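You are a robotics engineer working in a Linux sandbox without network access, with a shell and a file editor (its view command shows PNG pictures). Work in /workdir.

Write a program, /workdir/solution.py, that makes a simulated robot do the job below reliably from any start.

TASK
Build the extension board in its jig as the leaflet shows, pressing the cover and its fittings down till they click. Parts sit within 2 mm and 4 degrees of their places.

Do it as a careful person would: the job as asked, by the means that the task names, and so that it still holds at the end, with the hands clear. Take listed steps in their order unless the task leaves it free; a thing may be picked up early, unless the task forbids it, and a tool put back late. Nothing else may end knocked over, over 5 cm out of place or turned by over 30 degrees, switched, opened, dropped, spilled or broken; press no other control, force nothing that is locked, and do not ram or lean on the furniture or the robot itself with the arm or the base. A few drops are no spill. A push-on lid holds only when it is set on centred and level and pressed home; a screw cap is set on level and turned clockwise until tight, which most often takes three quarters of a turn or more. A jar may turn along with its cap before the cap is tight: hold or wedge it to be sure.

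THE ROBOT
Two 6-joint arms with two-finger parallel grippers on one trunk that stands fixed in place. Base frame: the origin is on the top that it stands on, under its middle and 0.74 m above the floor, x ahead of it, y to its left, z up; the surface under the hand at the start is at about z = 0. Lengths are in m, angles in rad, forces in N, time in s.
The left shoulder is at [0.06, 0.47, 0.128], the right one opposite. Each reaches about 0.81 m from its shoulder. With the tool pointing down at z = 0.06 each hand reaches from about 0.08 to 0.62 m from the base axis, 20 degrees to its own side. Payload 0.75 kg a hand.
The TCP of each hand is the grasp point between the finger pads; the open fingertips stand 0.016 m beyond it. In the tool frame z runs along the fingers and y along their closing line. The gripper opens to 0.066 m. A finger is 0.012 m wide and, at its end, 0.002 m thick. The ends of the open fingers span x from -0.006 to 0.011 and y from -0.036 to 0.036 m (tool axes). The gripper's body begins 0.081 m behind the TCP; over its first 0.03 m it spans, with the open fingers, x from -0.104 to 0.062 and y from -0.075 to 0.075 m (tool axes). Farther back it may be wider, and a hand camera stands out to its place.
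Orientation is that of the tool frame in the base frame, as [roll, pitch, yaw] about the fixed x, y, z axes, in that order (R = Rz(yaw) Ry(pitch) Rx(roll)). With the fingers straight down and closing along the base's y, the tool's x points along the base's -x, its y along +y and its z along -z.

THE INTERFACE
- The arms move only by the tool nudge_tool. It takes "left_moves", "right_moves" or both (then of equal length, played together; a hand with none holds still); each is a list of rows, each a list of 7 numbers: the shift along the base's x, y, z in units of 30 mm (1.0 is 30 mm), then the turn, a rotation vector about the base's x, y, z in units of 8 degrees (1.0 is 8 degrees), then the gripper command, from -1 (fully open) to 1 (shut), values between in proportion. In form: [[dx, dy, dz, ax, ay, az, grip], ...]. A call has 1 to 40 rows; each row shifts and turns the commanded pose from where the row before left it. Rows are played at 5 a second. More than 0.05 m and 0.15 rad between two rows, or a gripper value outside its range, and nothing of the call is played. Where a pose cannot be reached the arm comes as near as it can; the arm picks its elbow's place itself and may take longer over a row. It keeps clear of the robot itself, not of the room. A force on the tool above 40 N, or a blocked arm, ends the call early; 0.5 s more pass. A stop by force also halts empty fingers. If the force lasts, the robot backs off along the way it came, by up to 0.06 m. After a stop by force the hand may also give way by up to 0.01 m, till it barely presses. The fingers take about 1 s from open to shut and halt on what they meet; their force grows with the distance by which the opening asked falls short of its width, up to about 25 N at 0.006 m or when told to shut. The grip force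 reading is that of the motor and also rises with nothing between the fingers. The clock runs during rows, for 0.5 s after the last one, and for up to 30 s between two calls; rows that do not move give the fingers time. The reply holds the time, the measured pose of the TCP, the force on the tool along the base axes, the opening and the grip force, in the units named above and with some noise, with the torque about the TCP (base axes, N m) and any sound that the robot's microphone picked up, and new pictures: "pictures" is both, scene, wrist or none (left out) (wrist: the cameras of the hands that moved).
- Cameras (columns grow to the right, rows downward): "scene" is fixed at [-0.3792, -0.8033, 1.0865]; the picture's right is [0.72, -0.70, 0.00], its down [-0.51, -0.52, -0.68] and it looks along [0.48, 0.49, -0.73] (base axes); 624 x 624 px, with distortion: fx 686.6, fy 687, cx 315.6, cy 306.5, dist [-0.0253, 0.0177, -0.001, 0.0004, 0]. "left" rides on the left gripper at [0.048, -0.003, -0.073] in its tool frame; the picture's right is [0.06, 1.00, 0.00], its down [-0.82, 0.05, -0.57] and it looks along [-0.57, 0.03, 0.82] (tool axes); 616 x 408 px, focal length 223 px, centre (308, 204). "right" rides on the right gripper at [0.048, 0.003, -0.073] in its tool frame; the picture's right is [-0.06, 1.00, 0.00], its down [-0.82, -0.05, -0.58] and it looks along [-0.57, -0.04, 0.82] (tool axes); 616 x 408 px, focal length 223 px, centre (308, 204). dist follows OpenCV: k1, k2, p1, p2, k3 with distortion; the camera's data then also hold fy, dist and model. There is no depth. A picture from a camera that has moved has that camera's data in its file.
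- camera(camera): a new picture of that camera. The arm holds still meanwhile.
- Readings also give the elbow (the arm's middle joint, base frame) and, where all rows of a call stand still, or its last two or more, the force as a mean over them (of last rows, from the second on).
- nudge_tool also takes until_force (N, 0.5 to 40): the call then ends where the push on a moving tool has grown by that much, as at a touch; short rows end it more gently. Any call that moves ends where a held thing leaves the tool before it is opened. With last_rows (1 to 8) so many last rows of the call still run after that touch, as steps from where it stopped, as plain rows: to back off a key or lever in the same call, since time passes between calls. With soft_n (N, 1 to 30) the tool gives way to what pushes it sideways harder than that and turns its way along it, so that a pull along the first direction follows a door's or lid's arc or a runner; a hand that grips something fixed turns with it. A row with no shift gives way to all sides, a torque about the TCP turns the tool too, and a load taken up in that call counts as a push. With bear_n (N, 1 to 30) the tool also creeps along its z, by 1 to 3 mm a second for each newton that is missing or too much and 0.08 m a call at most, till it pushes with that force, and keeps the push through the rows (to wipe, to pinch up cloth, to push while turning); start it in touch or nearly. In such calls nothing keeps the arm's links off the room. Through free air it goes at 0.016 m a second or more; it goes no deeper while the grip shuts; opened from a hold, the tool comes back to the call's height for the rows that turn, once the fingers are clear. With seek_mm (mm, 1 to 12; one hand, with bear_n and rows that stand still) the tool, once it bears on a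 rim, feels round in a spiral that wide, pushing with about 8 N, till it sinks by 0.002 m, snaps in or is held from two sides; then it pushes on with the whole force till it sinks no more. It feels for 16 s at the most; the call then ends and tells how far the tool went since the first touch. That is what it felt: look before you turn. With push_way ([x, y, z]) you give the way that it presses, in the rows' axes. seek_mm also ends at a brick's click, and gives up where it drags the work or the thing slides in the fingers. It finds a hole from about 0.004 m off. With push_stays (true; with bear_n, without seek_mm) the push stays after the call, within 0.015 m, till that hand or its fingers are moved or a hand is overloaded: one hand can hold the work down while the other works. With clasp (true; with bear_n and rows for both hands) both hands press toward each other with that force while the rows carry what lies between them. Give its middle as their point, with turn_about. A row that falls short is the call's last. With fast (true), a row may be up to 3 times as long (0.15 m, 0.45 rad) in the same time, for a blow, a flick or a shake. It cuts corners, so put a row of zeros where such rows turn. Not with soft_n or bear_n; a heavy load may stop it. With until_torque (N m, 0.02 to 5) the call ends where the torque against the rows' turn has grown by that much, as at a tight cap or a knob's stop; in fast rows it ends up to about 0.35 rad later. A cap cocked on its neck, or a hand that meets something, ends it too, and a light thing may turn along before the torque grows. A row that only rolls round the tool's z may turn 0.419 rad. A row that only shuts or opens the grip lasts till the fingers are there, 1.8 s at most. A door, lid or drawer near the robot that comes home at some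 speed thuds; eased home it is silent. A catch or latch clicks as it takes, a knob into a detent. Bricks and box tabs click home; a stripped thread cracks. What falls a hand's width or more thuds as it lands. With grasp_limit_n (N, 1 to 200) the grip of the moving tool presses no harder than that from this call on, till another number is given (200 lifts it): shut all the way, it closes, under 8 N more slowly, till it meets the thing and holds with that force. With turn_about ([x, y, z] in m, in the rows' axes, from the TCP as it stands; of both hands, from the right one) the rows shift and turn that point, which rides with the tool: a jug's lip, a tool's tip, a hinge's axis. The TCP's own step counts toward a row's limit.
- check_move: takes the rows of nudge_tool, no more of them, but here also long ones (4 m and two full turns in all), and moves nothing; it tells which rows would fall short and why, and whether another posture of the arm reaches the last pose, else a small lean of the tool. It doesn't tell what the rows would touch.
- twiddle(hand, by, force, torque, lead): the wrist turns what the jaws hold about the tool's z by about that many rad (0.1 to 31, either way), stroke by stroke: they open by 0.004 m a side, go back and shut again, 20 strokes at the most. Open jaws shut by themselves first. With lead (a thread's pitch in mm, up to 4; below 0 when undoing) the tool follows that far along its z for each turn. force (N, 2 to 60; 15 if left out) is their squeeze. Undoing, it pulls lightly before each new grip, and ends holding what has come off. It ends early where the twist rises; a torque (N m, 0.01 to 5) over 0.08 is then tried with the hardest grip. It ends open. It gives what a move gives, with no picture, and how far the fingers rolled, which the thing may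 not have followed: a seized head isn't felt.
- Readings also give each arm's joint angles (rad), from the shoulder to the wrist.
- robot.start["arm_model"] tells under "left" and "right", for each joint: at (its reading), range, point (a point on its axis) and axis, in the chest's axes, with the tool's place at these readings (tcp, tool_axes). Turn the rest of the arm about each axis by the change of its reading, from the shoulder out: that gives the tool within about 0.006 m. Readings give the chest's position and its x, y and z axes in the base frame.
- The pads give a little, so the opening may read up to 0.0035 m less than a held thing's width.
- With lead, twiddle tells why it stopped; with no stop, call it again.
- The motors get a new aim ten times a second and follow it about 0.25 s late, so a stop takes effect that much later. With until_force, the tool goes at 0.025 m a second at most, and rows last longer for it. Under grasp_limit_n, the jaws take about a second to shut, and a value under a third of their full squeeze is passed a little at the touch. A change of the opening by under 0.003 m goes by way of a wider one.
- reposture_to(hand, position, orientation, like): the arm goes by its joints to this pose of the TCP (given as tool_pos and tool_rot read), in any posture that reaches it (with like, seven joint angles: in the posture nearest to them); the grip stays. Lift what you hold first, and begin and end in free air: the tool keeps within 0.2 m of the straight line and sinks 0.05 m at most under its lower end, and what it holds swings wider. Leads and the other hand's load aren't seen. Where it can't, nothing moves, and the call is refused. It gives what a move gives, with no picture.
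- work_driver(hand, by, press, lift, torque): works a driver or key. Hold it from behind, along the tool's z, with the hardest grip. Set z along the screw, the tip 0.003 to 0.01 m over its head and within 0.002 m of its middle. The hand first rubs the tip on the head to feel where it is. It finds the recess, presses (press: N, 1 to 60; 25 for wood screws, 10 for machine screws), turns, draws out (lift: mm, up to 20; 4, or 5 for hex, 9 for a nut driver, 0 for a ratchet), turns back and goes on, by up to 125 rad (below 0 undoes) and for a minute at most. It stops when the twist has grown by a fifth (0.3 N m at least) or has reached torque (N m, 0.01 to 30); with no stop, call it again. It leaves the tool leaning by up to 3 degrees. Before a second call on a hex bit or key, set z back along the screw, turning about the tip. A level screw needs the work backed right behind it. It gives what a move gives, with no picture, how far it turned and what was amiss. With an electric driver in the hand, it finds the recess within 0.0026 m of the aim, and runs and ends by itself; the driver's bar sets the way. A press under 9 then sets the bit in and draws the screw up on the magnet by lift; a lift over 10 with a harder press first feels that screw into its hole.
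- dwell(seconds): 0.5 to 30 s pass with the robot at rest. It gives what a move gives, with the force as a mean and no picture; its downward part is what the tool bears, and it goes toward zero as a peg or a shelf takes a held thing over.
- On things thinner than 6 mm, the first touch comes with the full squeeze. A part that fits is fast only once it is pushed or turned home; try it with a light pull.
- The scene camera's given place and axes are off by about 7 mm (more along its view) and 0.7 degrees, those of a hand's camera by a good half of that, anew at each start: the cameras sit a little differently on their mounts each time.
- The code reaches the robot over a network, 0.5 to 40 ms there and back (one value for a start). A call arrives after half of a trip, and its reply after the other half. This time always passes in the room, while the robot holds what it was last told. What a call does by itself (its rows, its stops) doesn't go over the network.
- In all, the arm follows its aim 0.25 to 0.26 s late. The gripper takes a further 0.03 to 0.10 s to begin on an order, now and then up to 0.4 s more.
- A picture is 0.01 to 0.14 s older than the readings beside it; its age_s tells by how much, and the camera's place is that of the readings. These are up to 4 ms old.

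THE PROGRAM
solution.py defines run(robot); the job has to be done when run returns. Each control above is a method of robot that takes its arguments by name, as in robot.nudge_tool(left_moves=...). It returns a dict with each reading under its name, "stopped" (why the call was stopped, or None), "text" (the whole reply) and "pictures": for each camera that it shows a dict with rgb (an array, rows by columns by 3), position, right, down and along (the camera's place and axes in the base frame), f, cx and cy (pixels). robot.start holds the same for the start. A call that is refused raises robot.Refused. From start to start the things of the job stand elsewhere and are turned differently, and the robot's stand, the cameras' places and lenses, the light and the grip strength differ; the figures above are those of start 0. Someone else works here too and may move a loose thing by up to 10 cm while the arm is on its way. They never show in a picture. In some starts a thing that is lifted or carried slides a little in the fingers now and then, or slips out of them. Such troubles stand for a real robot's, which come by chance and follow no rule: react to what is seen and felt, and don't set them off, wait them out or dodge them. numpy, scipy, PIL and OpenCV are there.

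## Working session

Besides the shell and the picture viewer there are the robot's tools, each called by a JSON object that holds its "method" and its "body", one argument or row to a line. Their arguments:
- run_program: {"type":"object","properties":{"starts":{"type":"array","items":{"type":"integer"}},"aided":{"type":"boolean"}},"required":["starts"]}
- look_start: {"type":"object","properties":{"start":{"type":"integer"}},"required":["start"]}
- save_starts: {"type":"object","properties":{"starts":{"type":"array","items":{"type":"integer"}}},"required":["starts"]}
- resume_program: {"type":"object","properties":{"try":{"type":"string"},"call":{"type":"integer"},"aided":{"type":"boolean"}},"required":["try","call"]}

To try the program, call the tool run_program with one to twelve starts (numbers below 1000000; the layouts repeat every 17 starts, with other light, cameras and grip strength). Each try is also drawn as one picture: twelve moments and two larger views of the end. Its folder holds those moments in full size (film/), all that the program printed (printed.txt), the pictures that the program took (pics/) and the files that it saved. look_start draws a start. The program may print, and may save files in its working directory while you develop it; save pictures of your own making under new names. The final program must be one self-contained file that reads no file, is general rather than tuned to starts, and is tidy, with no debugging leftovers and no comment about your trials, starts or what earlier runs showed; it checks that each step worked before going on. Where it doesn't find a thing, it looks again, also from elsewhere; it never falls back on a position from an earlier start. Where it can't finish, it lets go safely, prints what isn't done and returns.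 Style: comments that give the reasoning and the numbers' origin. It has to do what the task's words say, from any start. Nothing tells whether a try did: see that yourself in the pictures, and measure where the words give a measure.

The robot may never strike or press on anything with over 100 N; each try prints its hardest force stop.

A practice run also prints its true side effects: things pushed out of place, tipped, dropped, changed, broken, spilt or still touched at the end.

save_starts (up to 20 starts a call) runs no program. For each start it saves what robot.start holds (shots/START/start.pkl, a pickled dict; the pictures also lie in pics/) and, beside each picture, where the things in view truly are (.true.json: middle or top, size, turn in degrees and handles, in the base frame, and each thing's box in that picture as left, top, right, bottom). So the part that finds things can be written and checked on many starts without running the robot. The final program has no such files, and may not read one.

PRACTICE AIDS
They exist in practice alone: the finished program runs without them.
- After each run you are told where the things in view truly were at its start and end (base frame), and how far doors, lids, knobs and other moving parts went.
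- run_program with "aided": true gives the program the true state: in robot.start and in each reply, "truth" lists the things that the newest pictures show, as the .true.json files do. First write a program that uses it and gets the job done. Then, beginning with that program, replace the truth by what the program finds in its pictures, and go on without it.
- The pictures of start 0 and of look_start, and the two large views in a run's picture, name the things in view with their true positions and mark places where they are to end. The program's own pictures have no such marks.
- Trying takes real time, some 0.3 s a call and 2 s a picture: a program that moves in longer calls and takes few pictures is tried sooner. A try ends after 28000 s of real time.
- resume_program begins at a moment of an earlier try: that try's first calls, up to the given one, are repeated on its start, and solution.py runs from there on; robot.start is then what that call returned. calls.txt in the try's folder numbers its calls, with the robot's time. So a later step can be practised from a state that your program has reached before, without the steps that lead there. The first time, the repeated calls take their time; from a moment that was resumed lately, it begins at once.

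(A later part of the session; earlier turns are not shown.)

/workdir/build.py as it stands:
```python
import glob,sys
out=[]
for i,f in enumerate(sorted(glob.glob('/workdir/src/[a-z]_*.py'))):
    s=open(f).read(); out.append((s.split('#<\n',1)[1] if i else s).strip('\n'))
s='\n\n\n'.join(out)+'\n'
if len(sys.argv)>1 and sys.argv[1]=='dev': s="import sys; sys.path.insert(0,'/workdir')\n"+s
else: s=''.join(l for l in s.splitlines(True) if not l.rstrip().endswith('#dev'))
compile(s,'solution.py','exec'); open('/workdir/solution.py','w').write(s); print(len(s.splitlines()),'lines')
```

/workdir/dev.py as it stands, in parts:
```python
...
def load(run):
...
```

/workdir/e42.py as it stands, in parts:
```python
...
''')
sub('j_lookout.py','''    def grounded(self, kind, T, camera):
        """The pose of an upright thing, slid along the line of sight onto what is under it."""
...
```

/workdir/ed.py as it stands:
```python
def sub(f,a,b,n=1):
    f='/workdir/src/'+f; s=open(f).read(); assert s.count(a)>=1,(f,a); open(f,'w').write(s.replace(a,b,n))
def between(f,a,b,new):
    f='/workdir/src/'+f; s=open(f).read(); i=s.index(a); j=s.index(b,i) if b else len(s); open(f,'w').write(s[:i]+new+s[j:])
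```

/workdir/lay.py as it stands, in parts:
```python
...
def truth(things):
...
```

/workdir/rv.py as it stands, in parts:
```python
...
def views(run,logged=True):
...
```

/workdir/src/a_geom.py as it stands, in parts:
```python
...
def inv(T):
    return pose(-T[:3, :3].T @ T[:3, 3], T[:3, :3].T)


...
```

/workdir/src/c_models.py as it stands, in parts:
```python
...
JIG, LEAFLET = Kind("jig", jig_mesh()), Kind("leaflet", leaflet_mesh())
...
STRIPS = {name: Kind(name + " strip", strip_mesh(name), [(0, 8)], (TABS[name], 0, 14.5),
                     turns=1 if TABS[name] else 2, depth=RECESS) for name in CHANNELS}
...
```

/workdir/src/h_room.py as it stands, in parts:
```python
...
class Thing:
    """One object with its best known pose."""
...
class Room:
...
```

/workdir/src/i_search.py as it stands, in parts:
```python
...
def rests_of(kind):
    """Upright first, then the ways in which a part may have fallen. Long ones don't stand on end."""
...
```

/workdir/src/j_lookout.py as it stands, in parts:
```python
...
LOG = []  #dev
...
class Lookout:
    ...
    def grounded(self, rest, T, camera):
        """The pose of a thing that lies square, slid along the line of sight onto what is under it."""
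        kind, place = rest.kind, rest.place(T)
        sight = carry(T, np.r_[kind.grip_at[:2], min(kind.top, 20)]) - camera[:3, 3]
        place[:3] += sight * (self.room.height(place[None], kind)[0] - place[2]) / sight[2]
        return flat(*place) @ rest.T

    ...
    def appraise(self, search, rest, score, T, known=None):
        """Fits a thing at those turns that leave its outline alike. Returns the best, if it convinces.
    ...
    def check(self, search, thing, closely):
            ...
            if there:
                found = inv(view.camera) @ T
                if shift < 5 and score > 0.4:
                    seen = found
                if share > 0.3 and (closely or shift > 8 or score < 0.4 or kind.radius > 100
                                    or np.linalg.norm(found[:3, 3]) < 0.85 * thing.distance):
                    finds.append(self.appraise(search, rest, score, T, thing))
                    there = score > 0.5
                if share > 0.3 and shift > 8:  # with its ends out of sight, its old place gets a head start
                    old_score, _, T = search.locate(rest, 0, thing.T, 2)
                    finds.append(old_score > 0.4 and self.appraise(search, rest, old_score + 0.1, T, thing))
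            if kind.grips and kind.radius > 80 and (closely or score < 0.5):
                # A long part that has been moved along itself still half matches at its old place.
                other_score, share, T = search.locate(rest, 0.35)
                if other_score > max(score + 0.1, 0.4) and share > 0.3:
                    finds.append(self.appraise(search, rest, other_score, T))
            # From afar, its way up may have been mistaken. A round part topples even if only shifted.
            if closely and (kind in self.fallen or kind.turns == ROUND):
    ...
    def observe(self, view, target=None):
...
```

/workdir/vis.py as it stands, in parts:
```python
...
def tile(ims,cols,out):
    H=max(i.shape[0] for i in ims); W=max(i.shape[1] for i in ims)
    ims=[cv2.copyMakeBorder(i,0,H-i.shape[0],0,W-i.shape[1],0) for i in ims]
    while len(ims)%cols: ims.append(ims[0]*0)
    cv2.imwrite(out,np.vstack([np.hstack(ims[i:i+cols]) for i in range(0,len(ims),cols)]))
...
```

```bash
cd /workdir && cat rv.py | head -60; grep -n "^6[0-3] " runs/041_start160/trace.txt | head -30
```

```text
"""Views of a logged run, with the calibration that the run had (or none)."""
from vis import *
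from h_room import *
from lay import truth,shot_truth,KIND
class R: pass
def arms_of(L):
    r=R(); r.start=L[0][2]; return [Arm(r,h) for h in('left','right')]
def views(run,logged=True):
    L=dev.load(run); arms=arms_of(L)
    for i,(n,k,r,note) in enumerate(L):
        for j,a in enumerate(arms):
            if a.hand in (r.get('pictures') or {}):
                a.read(r)
                if logged and i+1<len(L) and L[i+1][3]: a.offsets,a.mount,_,a.stand=(*L[i+1][3][3][j],np.eye(4))[:4]
                v=a.view(); v.i,v.note,v.reply=i,note,r; yield v
157:61 reg 0.55 2646 [-1.2 0.6 0.3 0.0 -0.0 0.1]
158:61 board 0.58 2123 [-0.4 0.2 0.0 -0.1 -0.0 0.1]
159:61 seat red strip 0.58 0.60 541 [0.2 0.7 0.6] [0.1 0.0 -0.1 0.1 0.2 -0.1] [0.0 0.4 -0.0 2.2 0.3 -0.2]
160:61 truth [-2.6 -1.2 0.3 0.1 0.0 0.0]
161:61 == green strip 145.80
162:61 plan green strip right 0.33 24 [336.0 -507.0 0.0] [4.0 0.0 -30.0 -0.0 -0.0 -180.0] [202.6 -2.8 14.2]
163:62 fit green strip 0 0.57 0.36 557 24.75 [337.7 -507.9 0.0]
164:62 reject fuse holder 0 0.35 0.18 31 1.02 [330.0 -517.7 0.0]
165:62 plan green strip right -0.67 24 [335.7 -507.2 0.0] [4.0 0.0 -30.0 -0.0 -0.0 -180.0] [202.6 -2.8 14.2]
166:63 fit green strip 0 0.45 0.24 608 30.71 [330.5 -506.5 0.0]
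167:63 reject fuse holder 0 0.28 0.13 28 0.70 [324.3 -516.2 0.0]
168:63 plan green strip right -0.67 24 [330.5 -506.8 0.0] [4.0 0.0 -30.0 -0.0 -0.0 -180.0] [202.6 -2.8 14.2]
```

```bash
cd /workdir && cat > cl.py <<'EOF'
"""cl.py RUNPREFIX...: replay of close looks at strips"""
import sys,glob,os; from rp import *
def go(run):
    L=dev.load(run)
    for v in views(run):
        if not v.note or v.note[1] not in('close',) or 'strip' not in v.note[0]: continue
        note=v.note; room=Room(); lo=Lookout([v.arm,v.arm],room)
        lo.calibrate=lambda *a:None; lo.register=lambda v:None
        lo.put_down=lambda t:setattr(t,'T',lo.grounded(t.rest,v.camera@t.sighting[2],v.camera) if t.doubt is None else v.camera@t.sighting[2])
        lo.calibration.covariance=np.diag(np.r_[np.tile(np.r_[[.002]*6,.5,.5,.5,[.002]*3,.3,.001,.001],2),.5,.5,.002]**2)
        target=None
        for n,T,seat in note[2]:
            k=NAMES[n]; t=Thing(rests_of(k)[0],T); t.seat=seat; t.distance=170; t.lead=20; room.things.append(t)
            if k is JIG: lo.jig=t; lo.tied=True
            if n==note[0] and seat is None: target=t
        if target is None or target.T[2,2]<.99: continue
        before=target.T.copy(); got=[]; J.trace=lambda *e:got.append(e); LOG.clear()
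        lo.observe(v,target)
        tr=[T for k,T in truth(v.reply.get('truth') or []) if k is target.kind]
        d=(inv(before)@target.T)[:3,3]; e=(inv(tr[0])@target.T)[:3,3] if tr else np.zeros(3)
        print(run,v.i,note[0],'moved',d[:2].round(1),'vs truth',e[:2].round(1),[(x[0],round(x[3],2),round(x[4],2)) for x in got if x[0] in('fit','reject') and x[1]==note[0]],flush=True)
for p in sys.argv[1:]:
    for d in sorted(glob.glob(f'runs/{p}*')):
        if os.path.exists(d+'/log.pkl'): go(os.path.basename(d))
EOF
export OMP_NUM_THREADS=1; (timeout 560 python cl.py 041 035 > o0 2>&1 & timeout 560 python cl.py 036 038 > o1 2>&1; wait); cat o0 o1
```

```text
041_start122 50 red strip moved [ 0.  -0.2] vs truth [ 4.4 -4.5] [('fit', np.float64(0.63), np.float64(0.34))]
041_start122 71 green strip moved [0.1 0.3] vs truth [ 4.8 -5.7] [('fit', np.float64(0.52), np.float64(0.4))]
041_start122 90 black strip moved [ 0.4 -0.4] vs truth [0.2 4.4] [('fit', np.float64(0.7), np.float64(0.31))]
041_start123 49 red strip moved [ 0.4 -0.1] vs truth [-4.3  3.4] [('fit', np.float64(0.62), np.float64(0.54))]
041_start123 80 red strip moved [ 1.5 -0. ] vs truth [-2.1  6.4] [('fit', np.float64(0.68), np.float64(0.29))]
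041_start123 102 green strip moved [0.  0.2] vs truth [-5.  -3.8] [('fit', np.float64(0.6), np.float64(0.33))]
041_start123 126 black strip moved [0.2 0.2] vs truth [ 1.7 -7.6] [('fit', np.float64(0.68), np.float64(0.49))]
041_start124 36 red strip moved [ 0.8 -0.7] vs truth [ 4.1 -6.8] [('fit', np.float64(0.59), np.float64(0.36))]
041_start124 54 green strip moved [0.  0.1] vs truth [-3.3  6.5] [('fit', np.float64(0.49), np.float64(0.53))]
041_start124 73 black strip moved [-0.1  0.2] vs truth [-7.5 -3.9] [('fit', np.float64(0.61), np.float64(0.5))]
041_start125 47 red strip moved [ 0.5 -0.5] vs truth [ 1.2 -7.3] [('fit', np.float64(0.56), np.float64(0.43))]
041_start125 70 green strip moved [ 0.2 -0.6] vs truth [-5.8  6. ] [('fit', np.float64(0.63), np.float64(0.43))]
041_start125 89 black strip moved [ 0.2 -0.1] vs truth [ 2.5 -7.7] [('fit', np.float64(0.54), np.float64(0.43))]
041_start127 44 red strip moved [-0.3  0.2] vs truth [2.7 3.1] [('fit', np.float64(0.64), np.float64(0.45))]
041_start127 63 green strip moved [-0.2  0.1] vs truth [-3.7 -0.6] [('fit', np.float64(0.54), np.float64(0.53))]
041_start127 85 black strip moved [-0.4 -0.3] vs truth [-2.4 -1.3] [('fit', np.float64(0.52), np.float64(0.46))]
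041_start128 59 red strip moved [-0.2  0.1] vs truth [ 1.8 -2.8] [('fit', np.float64(0.53), np.float64(0.37))]
041_start128 83 green strip moved [-0.2  0.1] vs truth [ 1.7 -0.8] [('fit', np.float64(0.59), np.float64(0.33))]
041_start128 105 black strip moved [0.  0.2] vs truth [ 1.3 -1.9] [('fit', np.float64(0.47), np.float64(0.31))]
041_start129 43 red strip moved [0.1 0.2] vs truth [-1.4  0.5] [('fit', np.float64(0.53), np.float64(0.44))]
041_start129 67 green strip moved [-0.1 -0.1] vs truth [ 1.5 -1.1] [('fit', np.float64(0.46), np.float64(0.37))]
041_start129 94 black strip moved [-0.   0.2] vs truth [0.  0.1] [('fit', np.float64(0.41), np.float64(0.5))]
041_start130 46 red strip moved [0.4 0. ] vs truth [-2.6  2.9] [('fit', np.float64(0.57), np.float64(0.51))]
041_start130 69 green strip moved [ 0.2 -0.2] vs truth [-1.2  3.4] [('fit', np.float64(0.61), np.float64(0.32))]
041_start130 88 black strip moved [ 0.2 -0.2] vs truth [ 0.3 -3.7] [('fit', np.float64(0.6), np.float64(0.43))]
041_start131 49 red strip moved [ 0.8 -0.5] vs truth [ 8.5 -8.1] [('fit', np.float64(0.6), np.float64(0.45))]
041_start131 74 green strip moved [-0.1 -0. ] vs truth [ 1.7 -6.8] [('fit', np.float64(0.5), np.float64(0.41))]
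041_start131 95 black strip moved [-0.   0.6] vs truth [-2.6  1.9] [('fit', np.float64(0.65), np.float64(0.37))]
041_start160 45 red strip moved [0.1 0.2] vs truth [-0.4  1.2] [('fit', np.float64(0.63), np.float64(0.32))]
041_start160 63 green strip moved [0.3 0.4] vs truth [ 0.7 -0.3] [('fit', np.float64(0.43), np.float64(0.33))]
041_start160 89 green strip moved [1.6 0.1] vs truth [1.1 1.5] [('fit', np.float64(0.57), np.float64(0.33))]
041_start160 108 black strip moved [-0.3  0.3] vs truth [-1.6 -0.7] [('fit', np.float64(0.57), np.float64(0.43))]
035_start109 41 red strip moved [0.2 0.1] vs truth [-0.8  0.5] [('fit', np.float64(0.59), np.float64(0.29))]
035_start109 62 green strip moved [ 8.2 -0.3] vs truth [8.4 0.8] [('fit', np.float64(0.41), np.float64(0.12))]
035_start109 90 green strip moved [-1.6  1.3] vs truth [0.2 1.2] [('fit', np.float64(0.59), np.float64(0.24))]
035_start109 112 black strip moved [0.2 0.3] vs truth [-0.5 -0.5] [('fit', np.float64(0.61), np.float64(0.32))]
035_start109 128 black strip moved [-0.2  0.4] vs truth [-0.9  0.1] [('fit', np.float64(0.63), np.float64(0.31))]
035_start58 37 red strip moved [-0.1 -0.1] vs truth [-0.8  1.1] [('fit', np.float64(0.55), np.float64(0.34))]
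035_start58 58 green strip moved [-0.  -0.3] vs truth [ 0.6 -1.1] [('fit', np.float64(0.49), np.float64(0.35))]
035_start58 77 black strip moved [-0.3  0.3] vs truth [-0.6 -0.7] [('fit', np.float64(0.58), np.float64(0.43))]
035_start75 52 red strip moved [ 0.1 -0.5] vs truth [-0.4 -1. ] [('fit', np.float64(0.52), np.float64(0.46))]
035_start75 72 green strip moved [ 0.3 -0.1] vs truth [ 2.4 -1.3] [('fit', np.float64(0.58), np.float64(0.39))]
035_start75 92 black strip moved [0.2 0. ] vs truth [-0.9 -0.5] [('fit', np.float64(0.6), np.float64(0.47))]
035_start92 43 red strip moved [0.1 0.1] vs truth [-1.1 -0. ] [('fit', np.float64(0.5), np.float64(0.46))]
035_start92 60 green strip moved [-3.3 -0.2] vs truth [ 1.5 -0.4] [('fit', np.float64(0.57), np.float64(0.32))]
035_start92 78 black strip moved [-0.1  0.3] vs truth [-0.8 -0.9] [('fit', np.float64(0.56), np.float64(0.52))]
036_start110 44 red strip moved [-0.3  0.3] vs truth [1.7 2. ] [('fit', np.float64(0.64), np.float64(0.45))]
036_start110 67 green strip moved [ 0.3 -0. ] vs truth [-4.   0.6] [('fit', np.float64(0.54), np.float64(0.55))]
036_start110 89 black strip moved [-0.2  0.1] vs truth [-2.6  0.1] [('fit', np.float64(0.46), np.float64(0.47))]
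036_start111 44 red strip moved [-0.4 -0.3] vs truth [ 2.1 -4.7] [('fit', np.float64(0.6), np.float64(0.4))]
036_start111 64 green strip moved [-0.   0.4] vs truth [ 2.6 -0.6] [('fit', np.float64(0.59), np.float64(0.32))]
036_start111 85 black strip moved [0.1 0.1] vs truth [ 3.  -2.3] [('fit', np.float64(0.49), np.float64(0.37))]
036_start112 44 red strip moved [-0. -0.] vs truth [-1.2  1.6] [('fit', np.float64(0.54), np.float64(0.38))]
036_start112 65 green strip moved [0. 0.] vs truth [0.1 0. ] [('fit', np.float64(0.64), np.float64(0.29))]
036_start112 90 black strip moved [0.3 0.1] vs truth [-0.  -0.3] [('fit', np.float64(0.51), np.float64(0.45))]
036_start113 45 red strip moved [-0.   0.2] vs truth [-3.1  2.7] [('fit', np.float64(0.58), np.float64(0.5))]
036_start113 67 green strip moved [0.4 0. ] vs truth [-2.2  2.7] [('fit', np.float64(0.64), np.float64(0.31))]
036_start113 84 black strip moved [0.2 0. ] vs truth [ 0.8 -3.7] [('fit', np.float64(0.65), np.float64(0.39))]
036_start114 48 red strip moved [0.1 0.2] vs truth [ 2.7 -8.2] [('fit', np.float64(0.63), np.float64(0.56))]
036_start114 71 green strip moved [-0.  -0.3] vs truth [ 1.2 -7.5] [('fit', np.float64(0.51), np.float64(0.52))]
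036_start114 91 black strip moved [-0.4 -0.1] vs truth [-3.6  2.2] [('fit', np.float64(0.64), np.float64(0.45))]
036_start115 45 red strip moved [-0.2  0.4] vs truth [ 3.5 -3.7] [('fit', np.float64(0.6), np.float64(0.28))]
036_start115 68 green strip moved [-0.  0.] vs truth [ 3.9 -4.9] [('fit', np.float64(0.53), np.float64(0.36))]
036_start115 85 black strip moved [-0.2 -0. ] vs truth [ 2.6 -3.9] [('fit', np.float64(0.58), np.float64(0.31)), ('reject', np.float64(0.28), np.float64(0.11))]
036_start116 49 red strip moved [-0. -0.] vs truth [-1.  -4.9] [('fit', np.float64(0.66), np.float64(0.5))]
036_start116 72 green strip moved [0.3 0.3] vs truth [ 0.6 -5.2] [('fit', np.float64(0.63), np.float64(0.28))]
036_start116 95 black strip moved [ 0.1 -0.1] vs truth [-0.3  5.9] [('fit', np.float64(0.67), np.float64(0.47))]
036_start117 59 red strip moved [0.  0.3] vs truth [-1.6  3.2] [('fit', np.float64(0.68), np.float64(0.39))]
036_start117 79 green strip moved [-0.  -0.2] vs truth [-2.5  1.5] [('fit', np.float64(0.63), np.float64(0.46))]
036_start117 98 black strip moved [-0.  0.] vs truth [-2.8 -1. ] [('fit', np.float64(0.59), np.float64(0.39))]
036_start118 43 red strip moved [ 0.2 -0.3] vs truth [1.6 5.7] [('fit', np.float64(0.68), np.float64(0.4))]
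036_start118 65 green strip moved [-0.2  0.1] vs truth [2.3 4.1] [('fit', np.float64(0.54), np.float64(0.47))]
036_start118 83 black strip moved [ 0. -0.] vs truth [3.  4.5] [('fit', np.float64(0.57), np.float64(0.42))]
036_start119 44 red strip moved [ 0.2 -0.2] vs truth [0.3 1.1] [('fit', np.float64(0.64), np.float64(0.43))]
036_start119 65 green strip moved [-0.  -0.5] vs truth [-0.7  0.2] [('fit', np.float64(0.49), np.float64(0.51))]
036_start119 82 black strip moved [ 0.8 -0.2] vs truth [ 1.1 -0.7] [('fit', np.float64(0.67), np.float64(0.45))]
036_start119 92 black strip moved [ 0.3 -0.1] vs truth [ 0.9 -0.4] [('fit', np.float64(0.66), np.float64(0.44))]
036_start119 103 black strip moved [ 0.1 -0.1] vs truth [ 0.7 -0.4] [('fit', np.float64(0.65), np.float64(0.42))]
036_start119 115 black strip moved [ 0.3 -0.2] vs truth [ 1.4 -0.2] [('fit', np.float64(0.71), np.float64(0.36))]
036_start119 118 black strip moved [ 0.2 -0.6] vs truth [ 1.6 -0.1] [('fit', np.float64(0.72), np.float64(0.36))]
036_start119 131 black strip moved [ 0.1 -0.5] vs truth [ 1.3 -0.2] [('fit', np.float64(0.7), np.float64(0.36))]
036_start119 143 black strip moved [ 0.1 -0.5] vs truth [ 0.6 -0.5] [('fit', np.float64(0.65), np.float64(0.46))]
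036_start119 154 black strip moved [ 0.4 -0.4] vs truth [ 1.7 -0.1] [('fit', np.float64(0.72), np.float64(0.35))]
036_start119 166 black strip moved [ 0.6 -0.6] vs truth [ 1.9 -0.1] [('fit', np.float64(0.71), np.float64(0.33))]
036_start119 177 black strip moved [ 0.2 -0. ] vs truth [ 0.7 -0.3] [('fit', np.float64(0.64), np.float64(0.45))]
036_start119 189 black strip moved [ 0.8 -0.7] vs truth [ 2.  -0.4] [('fit', np.float64(0.72), np.float64(0.36))]
036_start120 38 red strip moved [0.2 0.1] vs truth [-0.3  1.1] [('fit', np.float64(0.64), np.float64(0.33))]
036_start120 61 green strip moved [-0.1 -0.2] vs truth [ 0.2 -0.1] [('fit', np.float64(0.62), np.float64(0.32))]
036_start120 84 black strip moved [-0.1  0.2] vs truth [-0.7  0.3] [('fit', np.float64(0.6), np.float64(0.37))]
036_start121 46 red strip moved [0.1 0.1] vs truth [ 5.4 -3.2] [('fit', np.float64(0.49), np.float64(0.38))]
036_start121 72 green strip moved [-0.4  0.1] vs truth [3.4 0.7] [('fit', np.float64(0.49), np.float64(0.42))]
036_start121 93 black strip moved [0.3 0. ] vs truth [-5.6 -1. ] [('fit', np.float64(0.67), np.float64(0.39))]
038_start119 67 red strip moved [0.1 0.2] vs truth [ 0.6 -1. ] [('fit', np.float64(0.62), np.float64(0.43))]
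038_start119 84 green strip moved [0. 0.] vs truth [0.4 0.1] [('fit', np.float64(0.51), np.float64(0.49))]
038_start119 107 black strip moved [ 0.2 -0.1] vs truth [-0.1  0.5] [('fit', np.float64(0.69), np.float64(0.44))]
038_start126 38 red strip moved [-0.2 -0.5] vs truth [-1.3  0.7] [('fit', np.float64(0.6), np.float64(0.41))]
038_start126 58 green strip moved [ 0.3 -0.2] vs truth [-0.6 -0.1] [('fit', np.float64(0.47), np.float64(0.35))]
038_start126 76 black strip moved [-0.   0.2] vs truth [-1.1 -1.3] [('fit', np.float64(0.62), np.float64(0.45))]
038_start136 45 red strip moved [-0.2  0.2] vs truth [-0.   1.5] [('fit', np.float64(0.59), np.float64(0.29))]
038_start136 65 green strip moved [-0.2  0.5] vs truth [-0.1  1.3] [('fit', np.float64(0.49), np.float64(0.33))]
038_start136 89 black strip moved [ 0.3 -0.3] vs truth [0.8 0.4] [('fit', np.float64(0.47), np.float64(0.17)), ('fit', np.float64(0.68), np.float64(0.3))]
038_start143 44 red strip moved [0.2 0.5] vs truth [-1.5  2.5] [('fit', np.float64(0.64), np.float64(0.3))]
038_start143 63 green strip moved [-0.4  0.2] vs truth [ 0.6 -1.3] [('fit', np.float64(0.41), np.float64(0.3))]
038_start143 83 black strip moved [ 0.1 -0.4] vs truth [-0.4 -1.3] [('fit', np.float64(0.63), np.float64(0.42))]
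038_start153 39 red strip moved [-0.  -0.3] vs truth [0.1 1.3] [('fit', np.float64(0.55), np.float64(0.43))]
038_start153 58 green strip moved [ 0.1 -0.2] vs truth [-1.   0.8] [('fit', np.float64(0.47), np.float64(0.56))]
038_start153 75 black strip moved [-0.2  0. ] vs truth [0.2 1. ] [('fit', np.float64(0.66), np.float64(0.42))]
038_start75 48 red strip moved [ 0.1 -0.2] vs truth [-0.5 -0. ] [('fit', np.float64(0.48), np.float64(0.45))]
038_start75 65 green strip moved [ 0.4 -0.1] vs truth [ 2.2 -1.6] [('fit', np.float64(0.55), np.float64(0.35))]
038_start75 242 green strip moved [3.5 0. ] vs truth [-0.4 -0.9] [('fit', np.float64(0.6), np.float64(0.23))]
038_start75 265 black strip moved [-0.1  0.5] vs truth [-1.2  0.8] [('fit', np.float64(0.6), np.float64(0.47))]
```

```bash
cd /workdir && python - <<'EOF'
from ed import *
sub('j_lookout.py',"""                if share > 0.3 and shift > 8:  # with its ends out of sight, its old place gets a head start
""","""                if closely and shift > 2 and kind in STRIPS.values():  # its colours hardly place it lengthwise
                    finds.append(self.appraise(search, rest, score, thing.T, thing))
                if share > 0.3 and shift > 8:  # with its ends out of sight, its old place gets a head start
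""",1)
EOF
export OMP_NUM_THREADS=1; cp o0 o0.old; cp o1 o1.old; (timeout 560 python cl.py 041 035 > o0 2>&1 & timeout 560 python cl.py 036 038 > o1 2>&1; wait); cat o0.old o1.old | sed 's/np.float64//g' > /tmp/a; cat o0 o1 | sed 's/np.float64//g' > /tmp/b; diff <(cut -d'(' -f1 /tmp/a) <(cut -d'(' -f1 /tmp/b); grep "), (" /tmp/b | cut -c1-170 | head -40
```

```text
5c5
< 041_start123 80 red strip moved [ 1.5 -0. ] vs truth [-2.1  6.4] [
---
> 041_start123 80 red strip moved [ 1.1 -0. ] vs truth [-2.5  6.5] [
21c21
< 041_start129 67 green strip moved [-0.1 -0.1] vs truth [ 1.5 -1.1] [
---
> 041_start129 67 green strip moved [-0.  -0.1] vs truth [ 1.4 -1.1] [
30,31c30,31
< 041_start160 63 green strip moved [0.3 0.4] vs truth [ 0.7 -0.3] [
< 041_start160 89 green strip moved [1.6 0.1] vs truth [1.1 1.5] [
---
> 041_start160 63 green strip moved [0.2 0.4] vs truth [ 0.6 -0.3] [
> 041_start160 89 green strip moved [1.5 0.1] vs truth [1.  1.5] [
34c34
< 035_start109 62 green strip moved [ 8.2 -0.3] vs truth [8.4 0.8] [
---
> 035_start109 62 green strip moved [-0.2 -0.4] vs truth [0.  0.8] [
38,39c38,39
< 035_start58 37 red strip moved [-0.1 -0.1] vs truth [-0.8  1.1] [
< 035_start58 58 green strip moved [-0.  -0.3] vs truth [ 0.6 -1.1] [
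---
> 035_start58 37 red strip moved [-0.  -0.2] vs truth [-0.8  1. ] [
> 035_start58 58 green strip moved [-0.1 -0.3] vs truth [ 0.6 -1.1] [
95c95
< 038_start119 107 black strip moved [ 0.2 -0.1] vs truth [-0.1  0.5] [
---
> 038_start119 107 black strip moved [ 0.3 -0.1] vs truth [-0.   0.5] [
110c110
< 038_start75 242 green strip moved [3.5 0. ] vs truth [-0.4 -0.9] [
---
> 038_start75 242 green strip moved [-0. -0.] vs truth [ 3.1 -0.9] [
041_start122 50 red strip moved [ 0.  -0.2] vs truth [ 4.4 -4.5] [('fit', (0.63), (0.34))]
041_start122 71 green strip moved [0.1 0.3] vs truth [ 4.8 -5.7] [('fit', (0.52), (0.4))]
041_start122 90 black strip moved [ 0.4 -0.4] vs truth [0.2 4.4] [('fit', (0.7), (0.31))]
041_start123 49 red strip moved [ 0.4 -0.1] vs truth [-4.3  3.4] [('fit', (0.62), (0.54))]
041_start123 80 red strip moved [ 1.1 -0. ] vs truth [-2.5  6.5] [('fit', (0.68), (0.29)), ('fit', (0.68), (0.32))]
041_start123 102 green strip moved [0.  0.2] vs truth [-5.  -3.8] [('fit', (0.6), (0.33))]
041_start123 126 black strip moved [0.2 0.2] vs truth [ 1.7 -7.6] [('fit', (0.68), (0.49))]
041_start124 36 red strip moved [ 0.8 -0.7] vs truth [ 4.1 -6.8] [('fit', (0.59), (0.36))]
041_start124 54 green strip moved [0.  0.1] vs truth [-3.3  6.5] [('fit', (0.49), (0.53)), ('fit', (0.49), (0.56))]
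041_start124 73 black strip moved [-0.1  0.2] vs truth [-7.5 -3.9] [('fit', (0.61), (0.5))]
041_start125 47 red strip moved [ 0.5 -0.5] vs truth [ 1.2 -7.3] [('fit', (0.56), (0.43))]
041_start125 70 green strip moved [ 0.2 -0.6] vs truth [-5.8  6. ] [('fit', (0.63), (0.43))]
041_start125 89 black strip moved [ 0.2 -0.1] vs truth [ 2.5 -7.7] [('fit', (0.54), (0.43))]
041_start127 44 red strip moved [-0.3  0.2] vs truth [2.7 3.1] [('fit', (0.64), (0.45))]
041_start127 63 green strip moved [-0.2  0.1] vs truth [-3.7 -0.6] [('fit', (0.54), (0.53))]
041_start127 85 black strip moved [-0.4 -0.3] vs truth [-2.4 -1.3] [('fit', (0.52), (0.46))]
041_start128 59 red strip moved [-0.2  0.1] vs truth [ 1.8 -2.8] [('fit', (0.53), (0.37))]
041_start128 83 green strip moved [-0.2  0.1] vs truth [ 1.7 -0.8] [('fit', (0.59), (0.33))]
041_start128 105 black strip moved [0.  0.2] vs truth [ 1.3 -1.9] [('fit', (0.47), (0.31))]
041_start129 43 red strip moved [0.1 0.2] vs truth [-1.4  0.5] [('fit', (0.53), (0.44)), ('fit', (0.53), (0.44))]
041_start129 67 green strip moved [-0.  -0.1] vs truth [ 1.4 -1.1] [('fit', (0.46), (0.37)), ('fit', (0.46), (0.38))]
041_start129 94 black strip moved [-0.   0.2] vs truth [0.  0.1] [('fit', (0.41), (0.5))]
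041_start130 46 red strip moved [0.4 0. ] vs truth [-2.6  2.9] [('fit', (0.57), (0.51))]
041_start130 69 green strip moved [ 0.2 -0.2] vs truth [-1.2  3.4] [('fit', (0.61), (0.32)), ('fit', (0.61), (0.32))]
041_start130 88 black strip moved [ 0.2 -0.2] vs truth [ 0.3 -3.7] [('fit', (0.6), (0.43))]
041_start131 49 red strip moved [ 0.8 -0.5] vs truth [ 8.5 -8.1] [('fit', (0.6), (0.45))]
041_start131 74 green strip moved [-0.1 -0. ] vs truth [ 1.7 -6.8] [('fit', (0.5), (0.41))]
041_start131 95 black strip moved [-0.   0.6] vs truth [-2.6  1.9] [('fit', (0.65), (0.37))]
041_start160 45 red strip moved [0.1 0.2] vs truth [-0.4  1.2] [('fit', (0.63), (0.32))]
041_start160 63 green strip moved [0.2 0.4] vs truth [ 0.6 -0.3] [('fit', (0.43), (0.33)), ('fit', (0.43), (0.34))]
041_start160 89 green strip moved [1.5 0.1] vs truth [1.  1.5] [('fit', (0.57), (0.33)), ('fit', (0.57), (0.34))]
041_start160 108 black strip moved [-0.3  0.3] vs truth [-1.6 -0.7] [('fit', (0.57), (0.43))]
035_start109 41 red strip moved [0.2 0.1] vs truth [-0.8  0.5] [('fit', (0.59), (0.29))]
035_start109 62 green strip moved [-0.2 -0.4] vs truth [0.  0.8] [('fit', (0.41), (0.12)), ('fit', (0.41), (0.22))]
035_start109 90 green strip moved [-1.6  1.3] vs truth [0.2 1.2] [('fit', (0.59), (0.24)), ('fit', (0.59), (0.17))]
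035_start109 112 black strip moved [0.2 0.3] vs truth [-0.5 -0.5] [('fit', (0.61), (0.32))]
035_start109 128 black strip moved [-0.2  0.4] vs truth [-0.9  0.1] [('fit', (0.63), (0.31))]
035_start58 37 red strip moved [-0.  -0.2] vs truth [-0.8  1. ] [('fit', (0.55), (0.34)), ('fit', (0.55), (0.35))]
035_start58 58 green strip moved [-0.1 -0.3] vs truth [ 0.6 -1.1] [('fit', (0.49), (0.35)), ('fit', (0.49), (0.36))]
035_start58 77 black strip moved [-0.3  0.3] vs truth [-0.6 -0.7] [('fit', (0.58), (0.43))]
```

```bash
cd /workdir && grep "038_start75 242" /tmp/b; grep -n "^24[0-3] " runs/038_start75/trace.txt | head -20; python build.py && grep -n -i "trace\|#dev\|LOG\b\|phase\|truth\|import dev\|devrun" solution.py; head -40 solution.py
```

```text
038_start75 242 green strip moved [-0. -0.] vs truth [ 3.1 -0.9] [('fit', (0.6), (0.23)), ('fit', (0.6), (0.34))]
809:241 fit green strip 0 0.68 0.39 535 8.98 [450.2 481.2 0.0]
810:241 fit green strip 0 0.69 0.38 531 8.80 [451.0 481.1 0.0]
811:241 fit green strip 2 0.39 0.17 207 2.42 [450.7 480.2 23.0]
812:241 plan green strip left -0.28 24 [451.2 481.5 0.0] [4.0 0.0 -30.0 -0.0 -0.0 -180.0] [202.6 -3.6 14.3]
813:242 fit green strip 0 0.59 0.36 610 17.79 [449.6 481.0 0.0]
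814:242 fit green strip 0 0.60 0.23 599 5.61 [446.5 480.5 0.0]
815:242 fit green strip 2 0.35 0.14 380 2.67 [449.7 479.7 23.0]
816:242 plan green strip left -0.28 24 [451.2 481.5 0.0] [4.0 0.0 -30.0 -0.0 -0.0 -180.0] [202.6 -3.6 14.3]
817:243 home [0.1 -0.5 -1.0] 0.14
2297 lines
1232:    repeats = sum(np.linalg.norm((T - other)[:2, 3]) < 70 and np.trace(T[:3, :3] @ other[:3, :3].T) > 2.85
1233:                  for other in arm.mishaps)  # a trace of 2.85 is a turn of 22 degrees
1277:    A channel that is at the `ceiling` may be brighter in truth, and so says nothing about the light.
1669:            error = np.sqrt(np.trace(self.calibration.doubt(view, seen, "jig")[:3, :3])) if self.jig else 20
import collections
import functools
import itertools

import cv2
import numpy as np
from scipy import ndimage, optimize
from scipy.spatial.transform import Rotation

DEG = np.pi / 180


# ---------------------------------------------------------------------------------------------
# Poses: 4 x 4 matrices in mm. A twist is [shift in mm, rotation vector in rad].
# ---------------------------------------------------------------------------------------------

def rot(vector):
    return cv2.Rodrigues(np.array(vector, float))[0]


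def pose(place=(0, 0, 0), turn=None):
    T = np.eye(4)
    T[:3, 3] = place
    if turn is not None:
        T[:3, :3] = turn
    return T


def flat(x, y, z=0.0, yaw=0.0):
    return pose((x, y, z), rot((0, 0, yaw)))


def inv(T):
    return pose(-T[:3, :3].T @ T[:3, 3], T[:3, :3].T)


def carry(T, points):
    return np.asarray(points, float) @ T[:3, :3].T + T[:3, 3]
```

```bash
cd /workdir && cp solution.py old/final_042.py && rm -rf old/src11 && cp -r src old/src11
```

```text
(no output)
```

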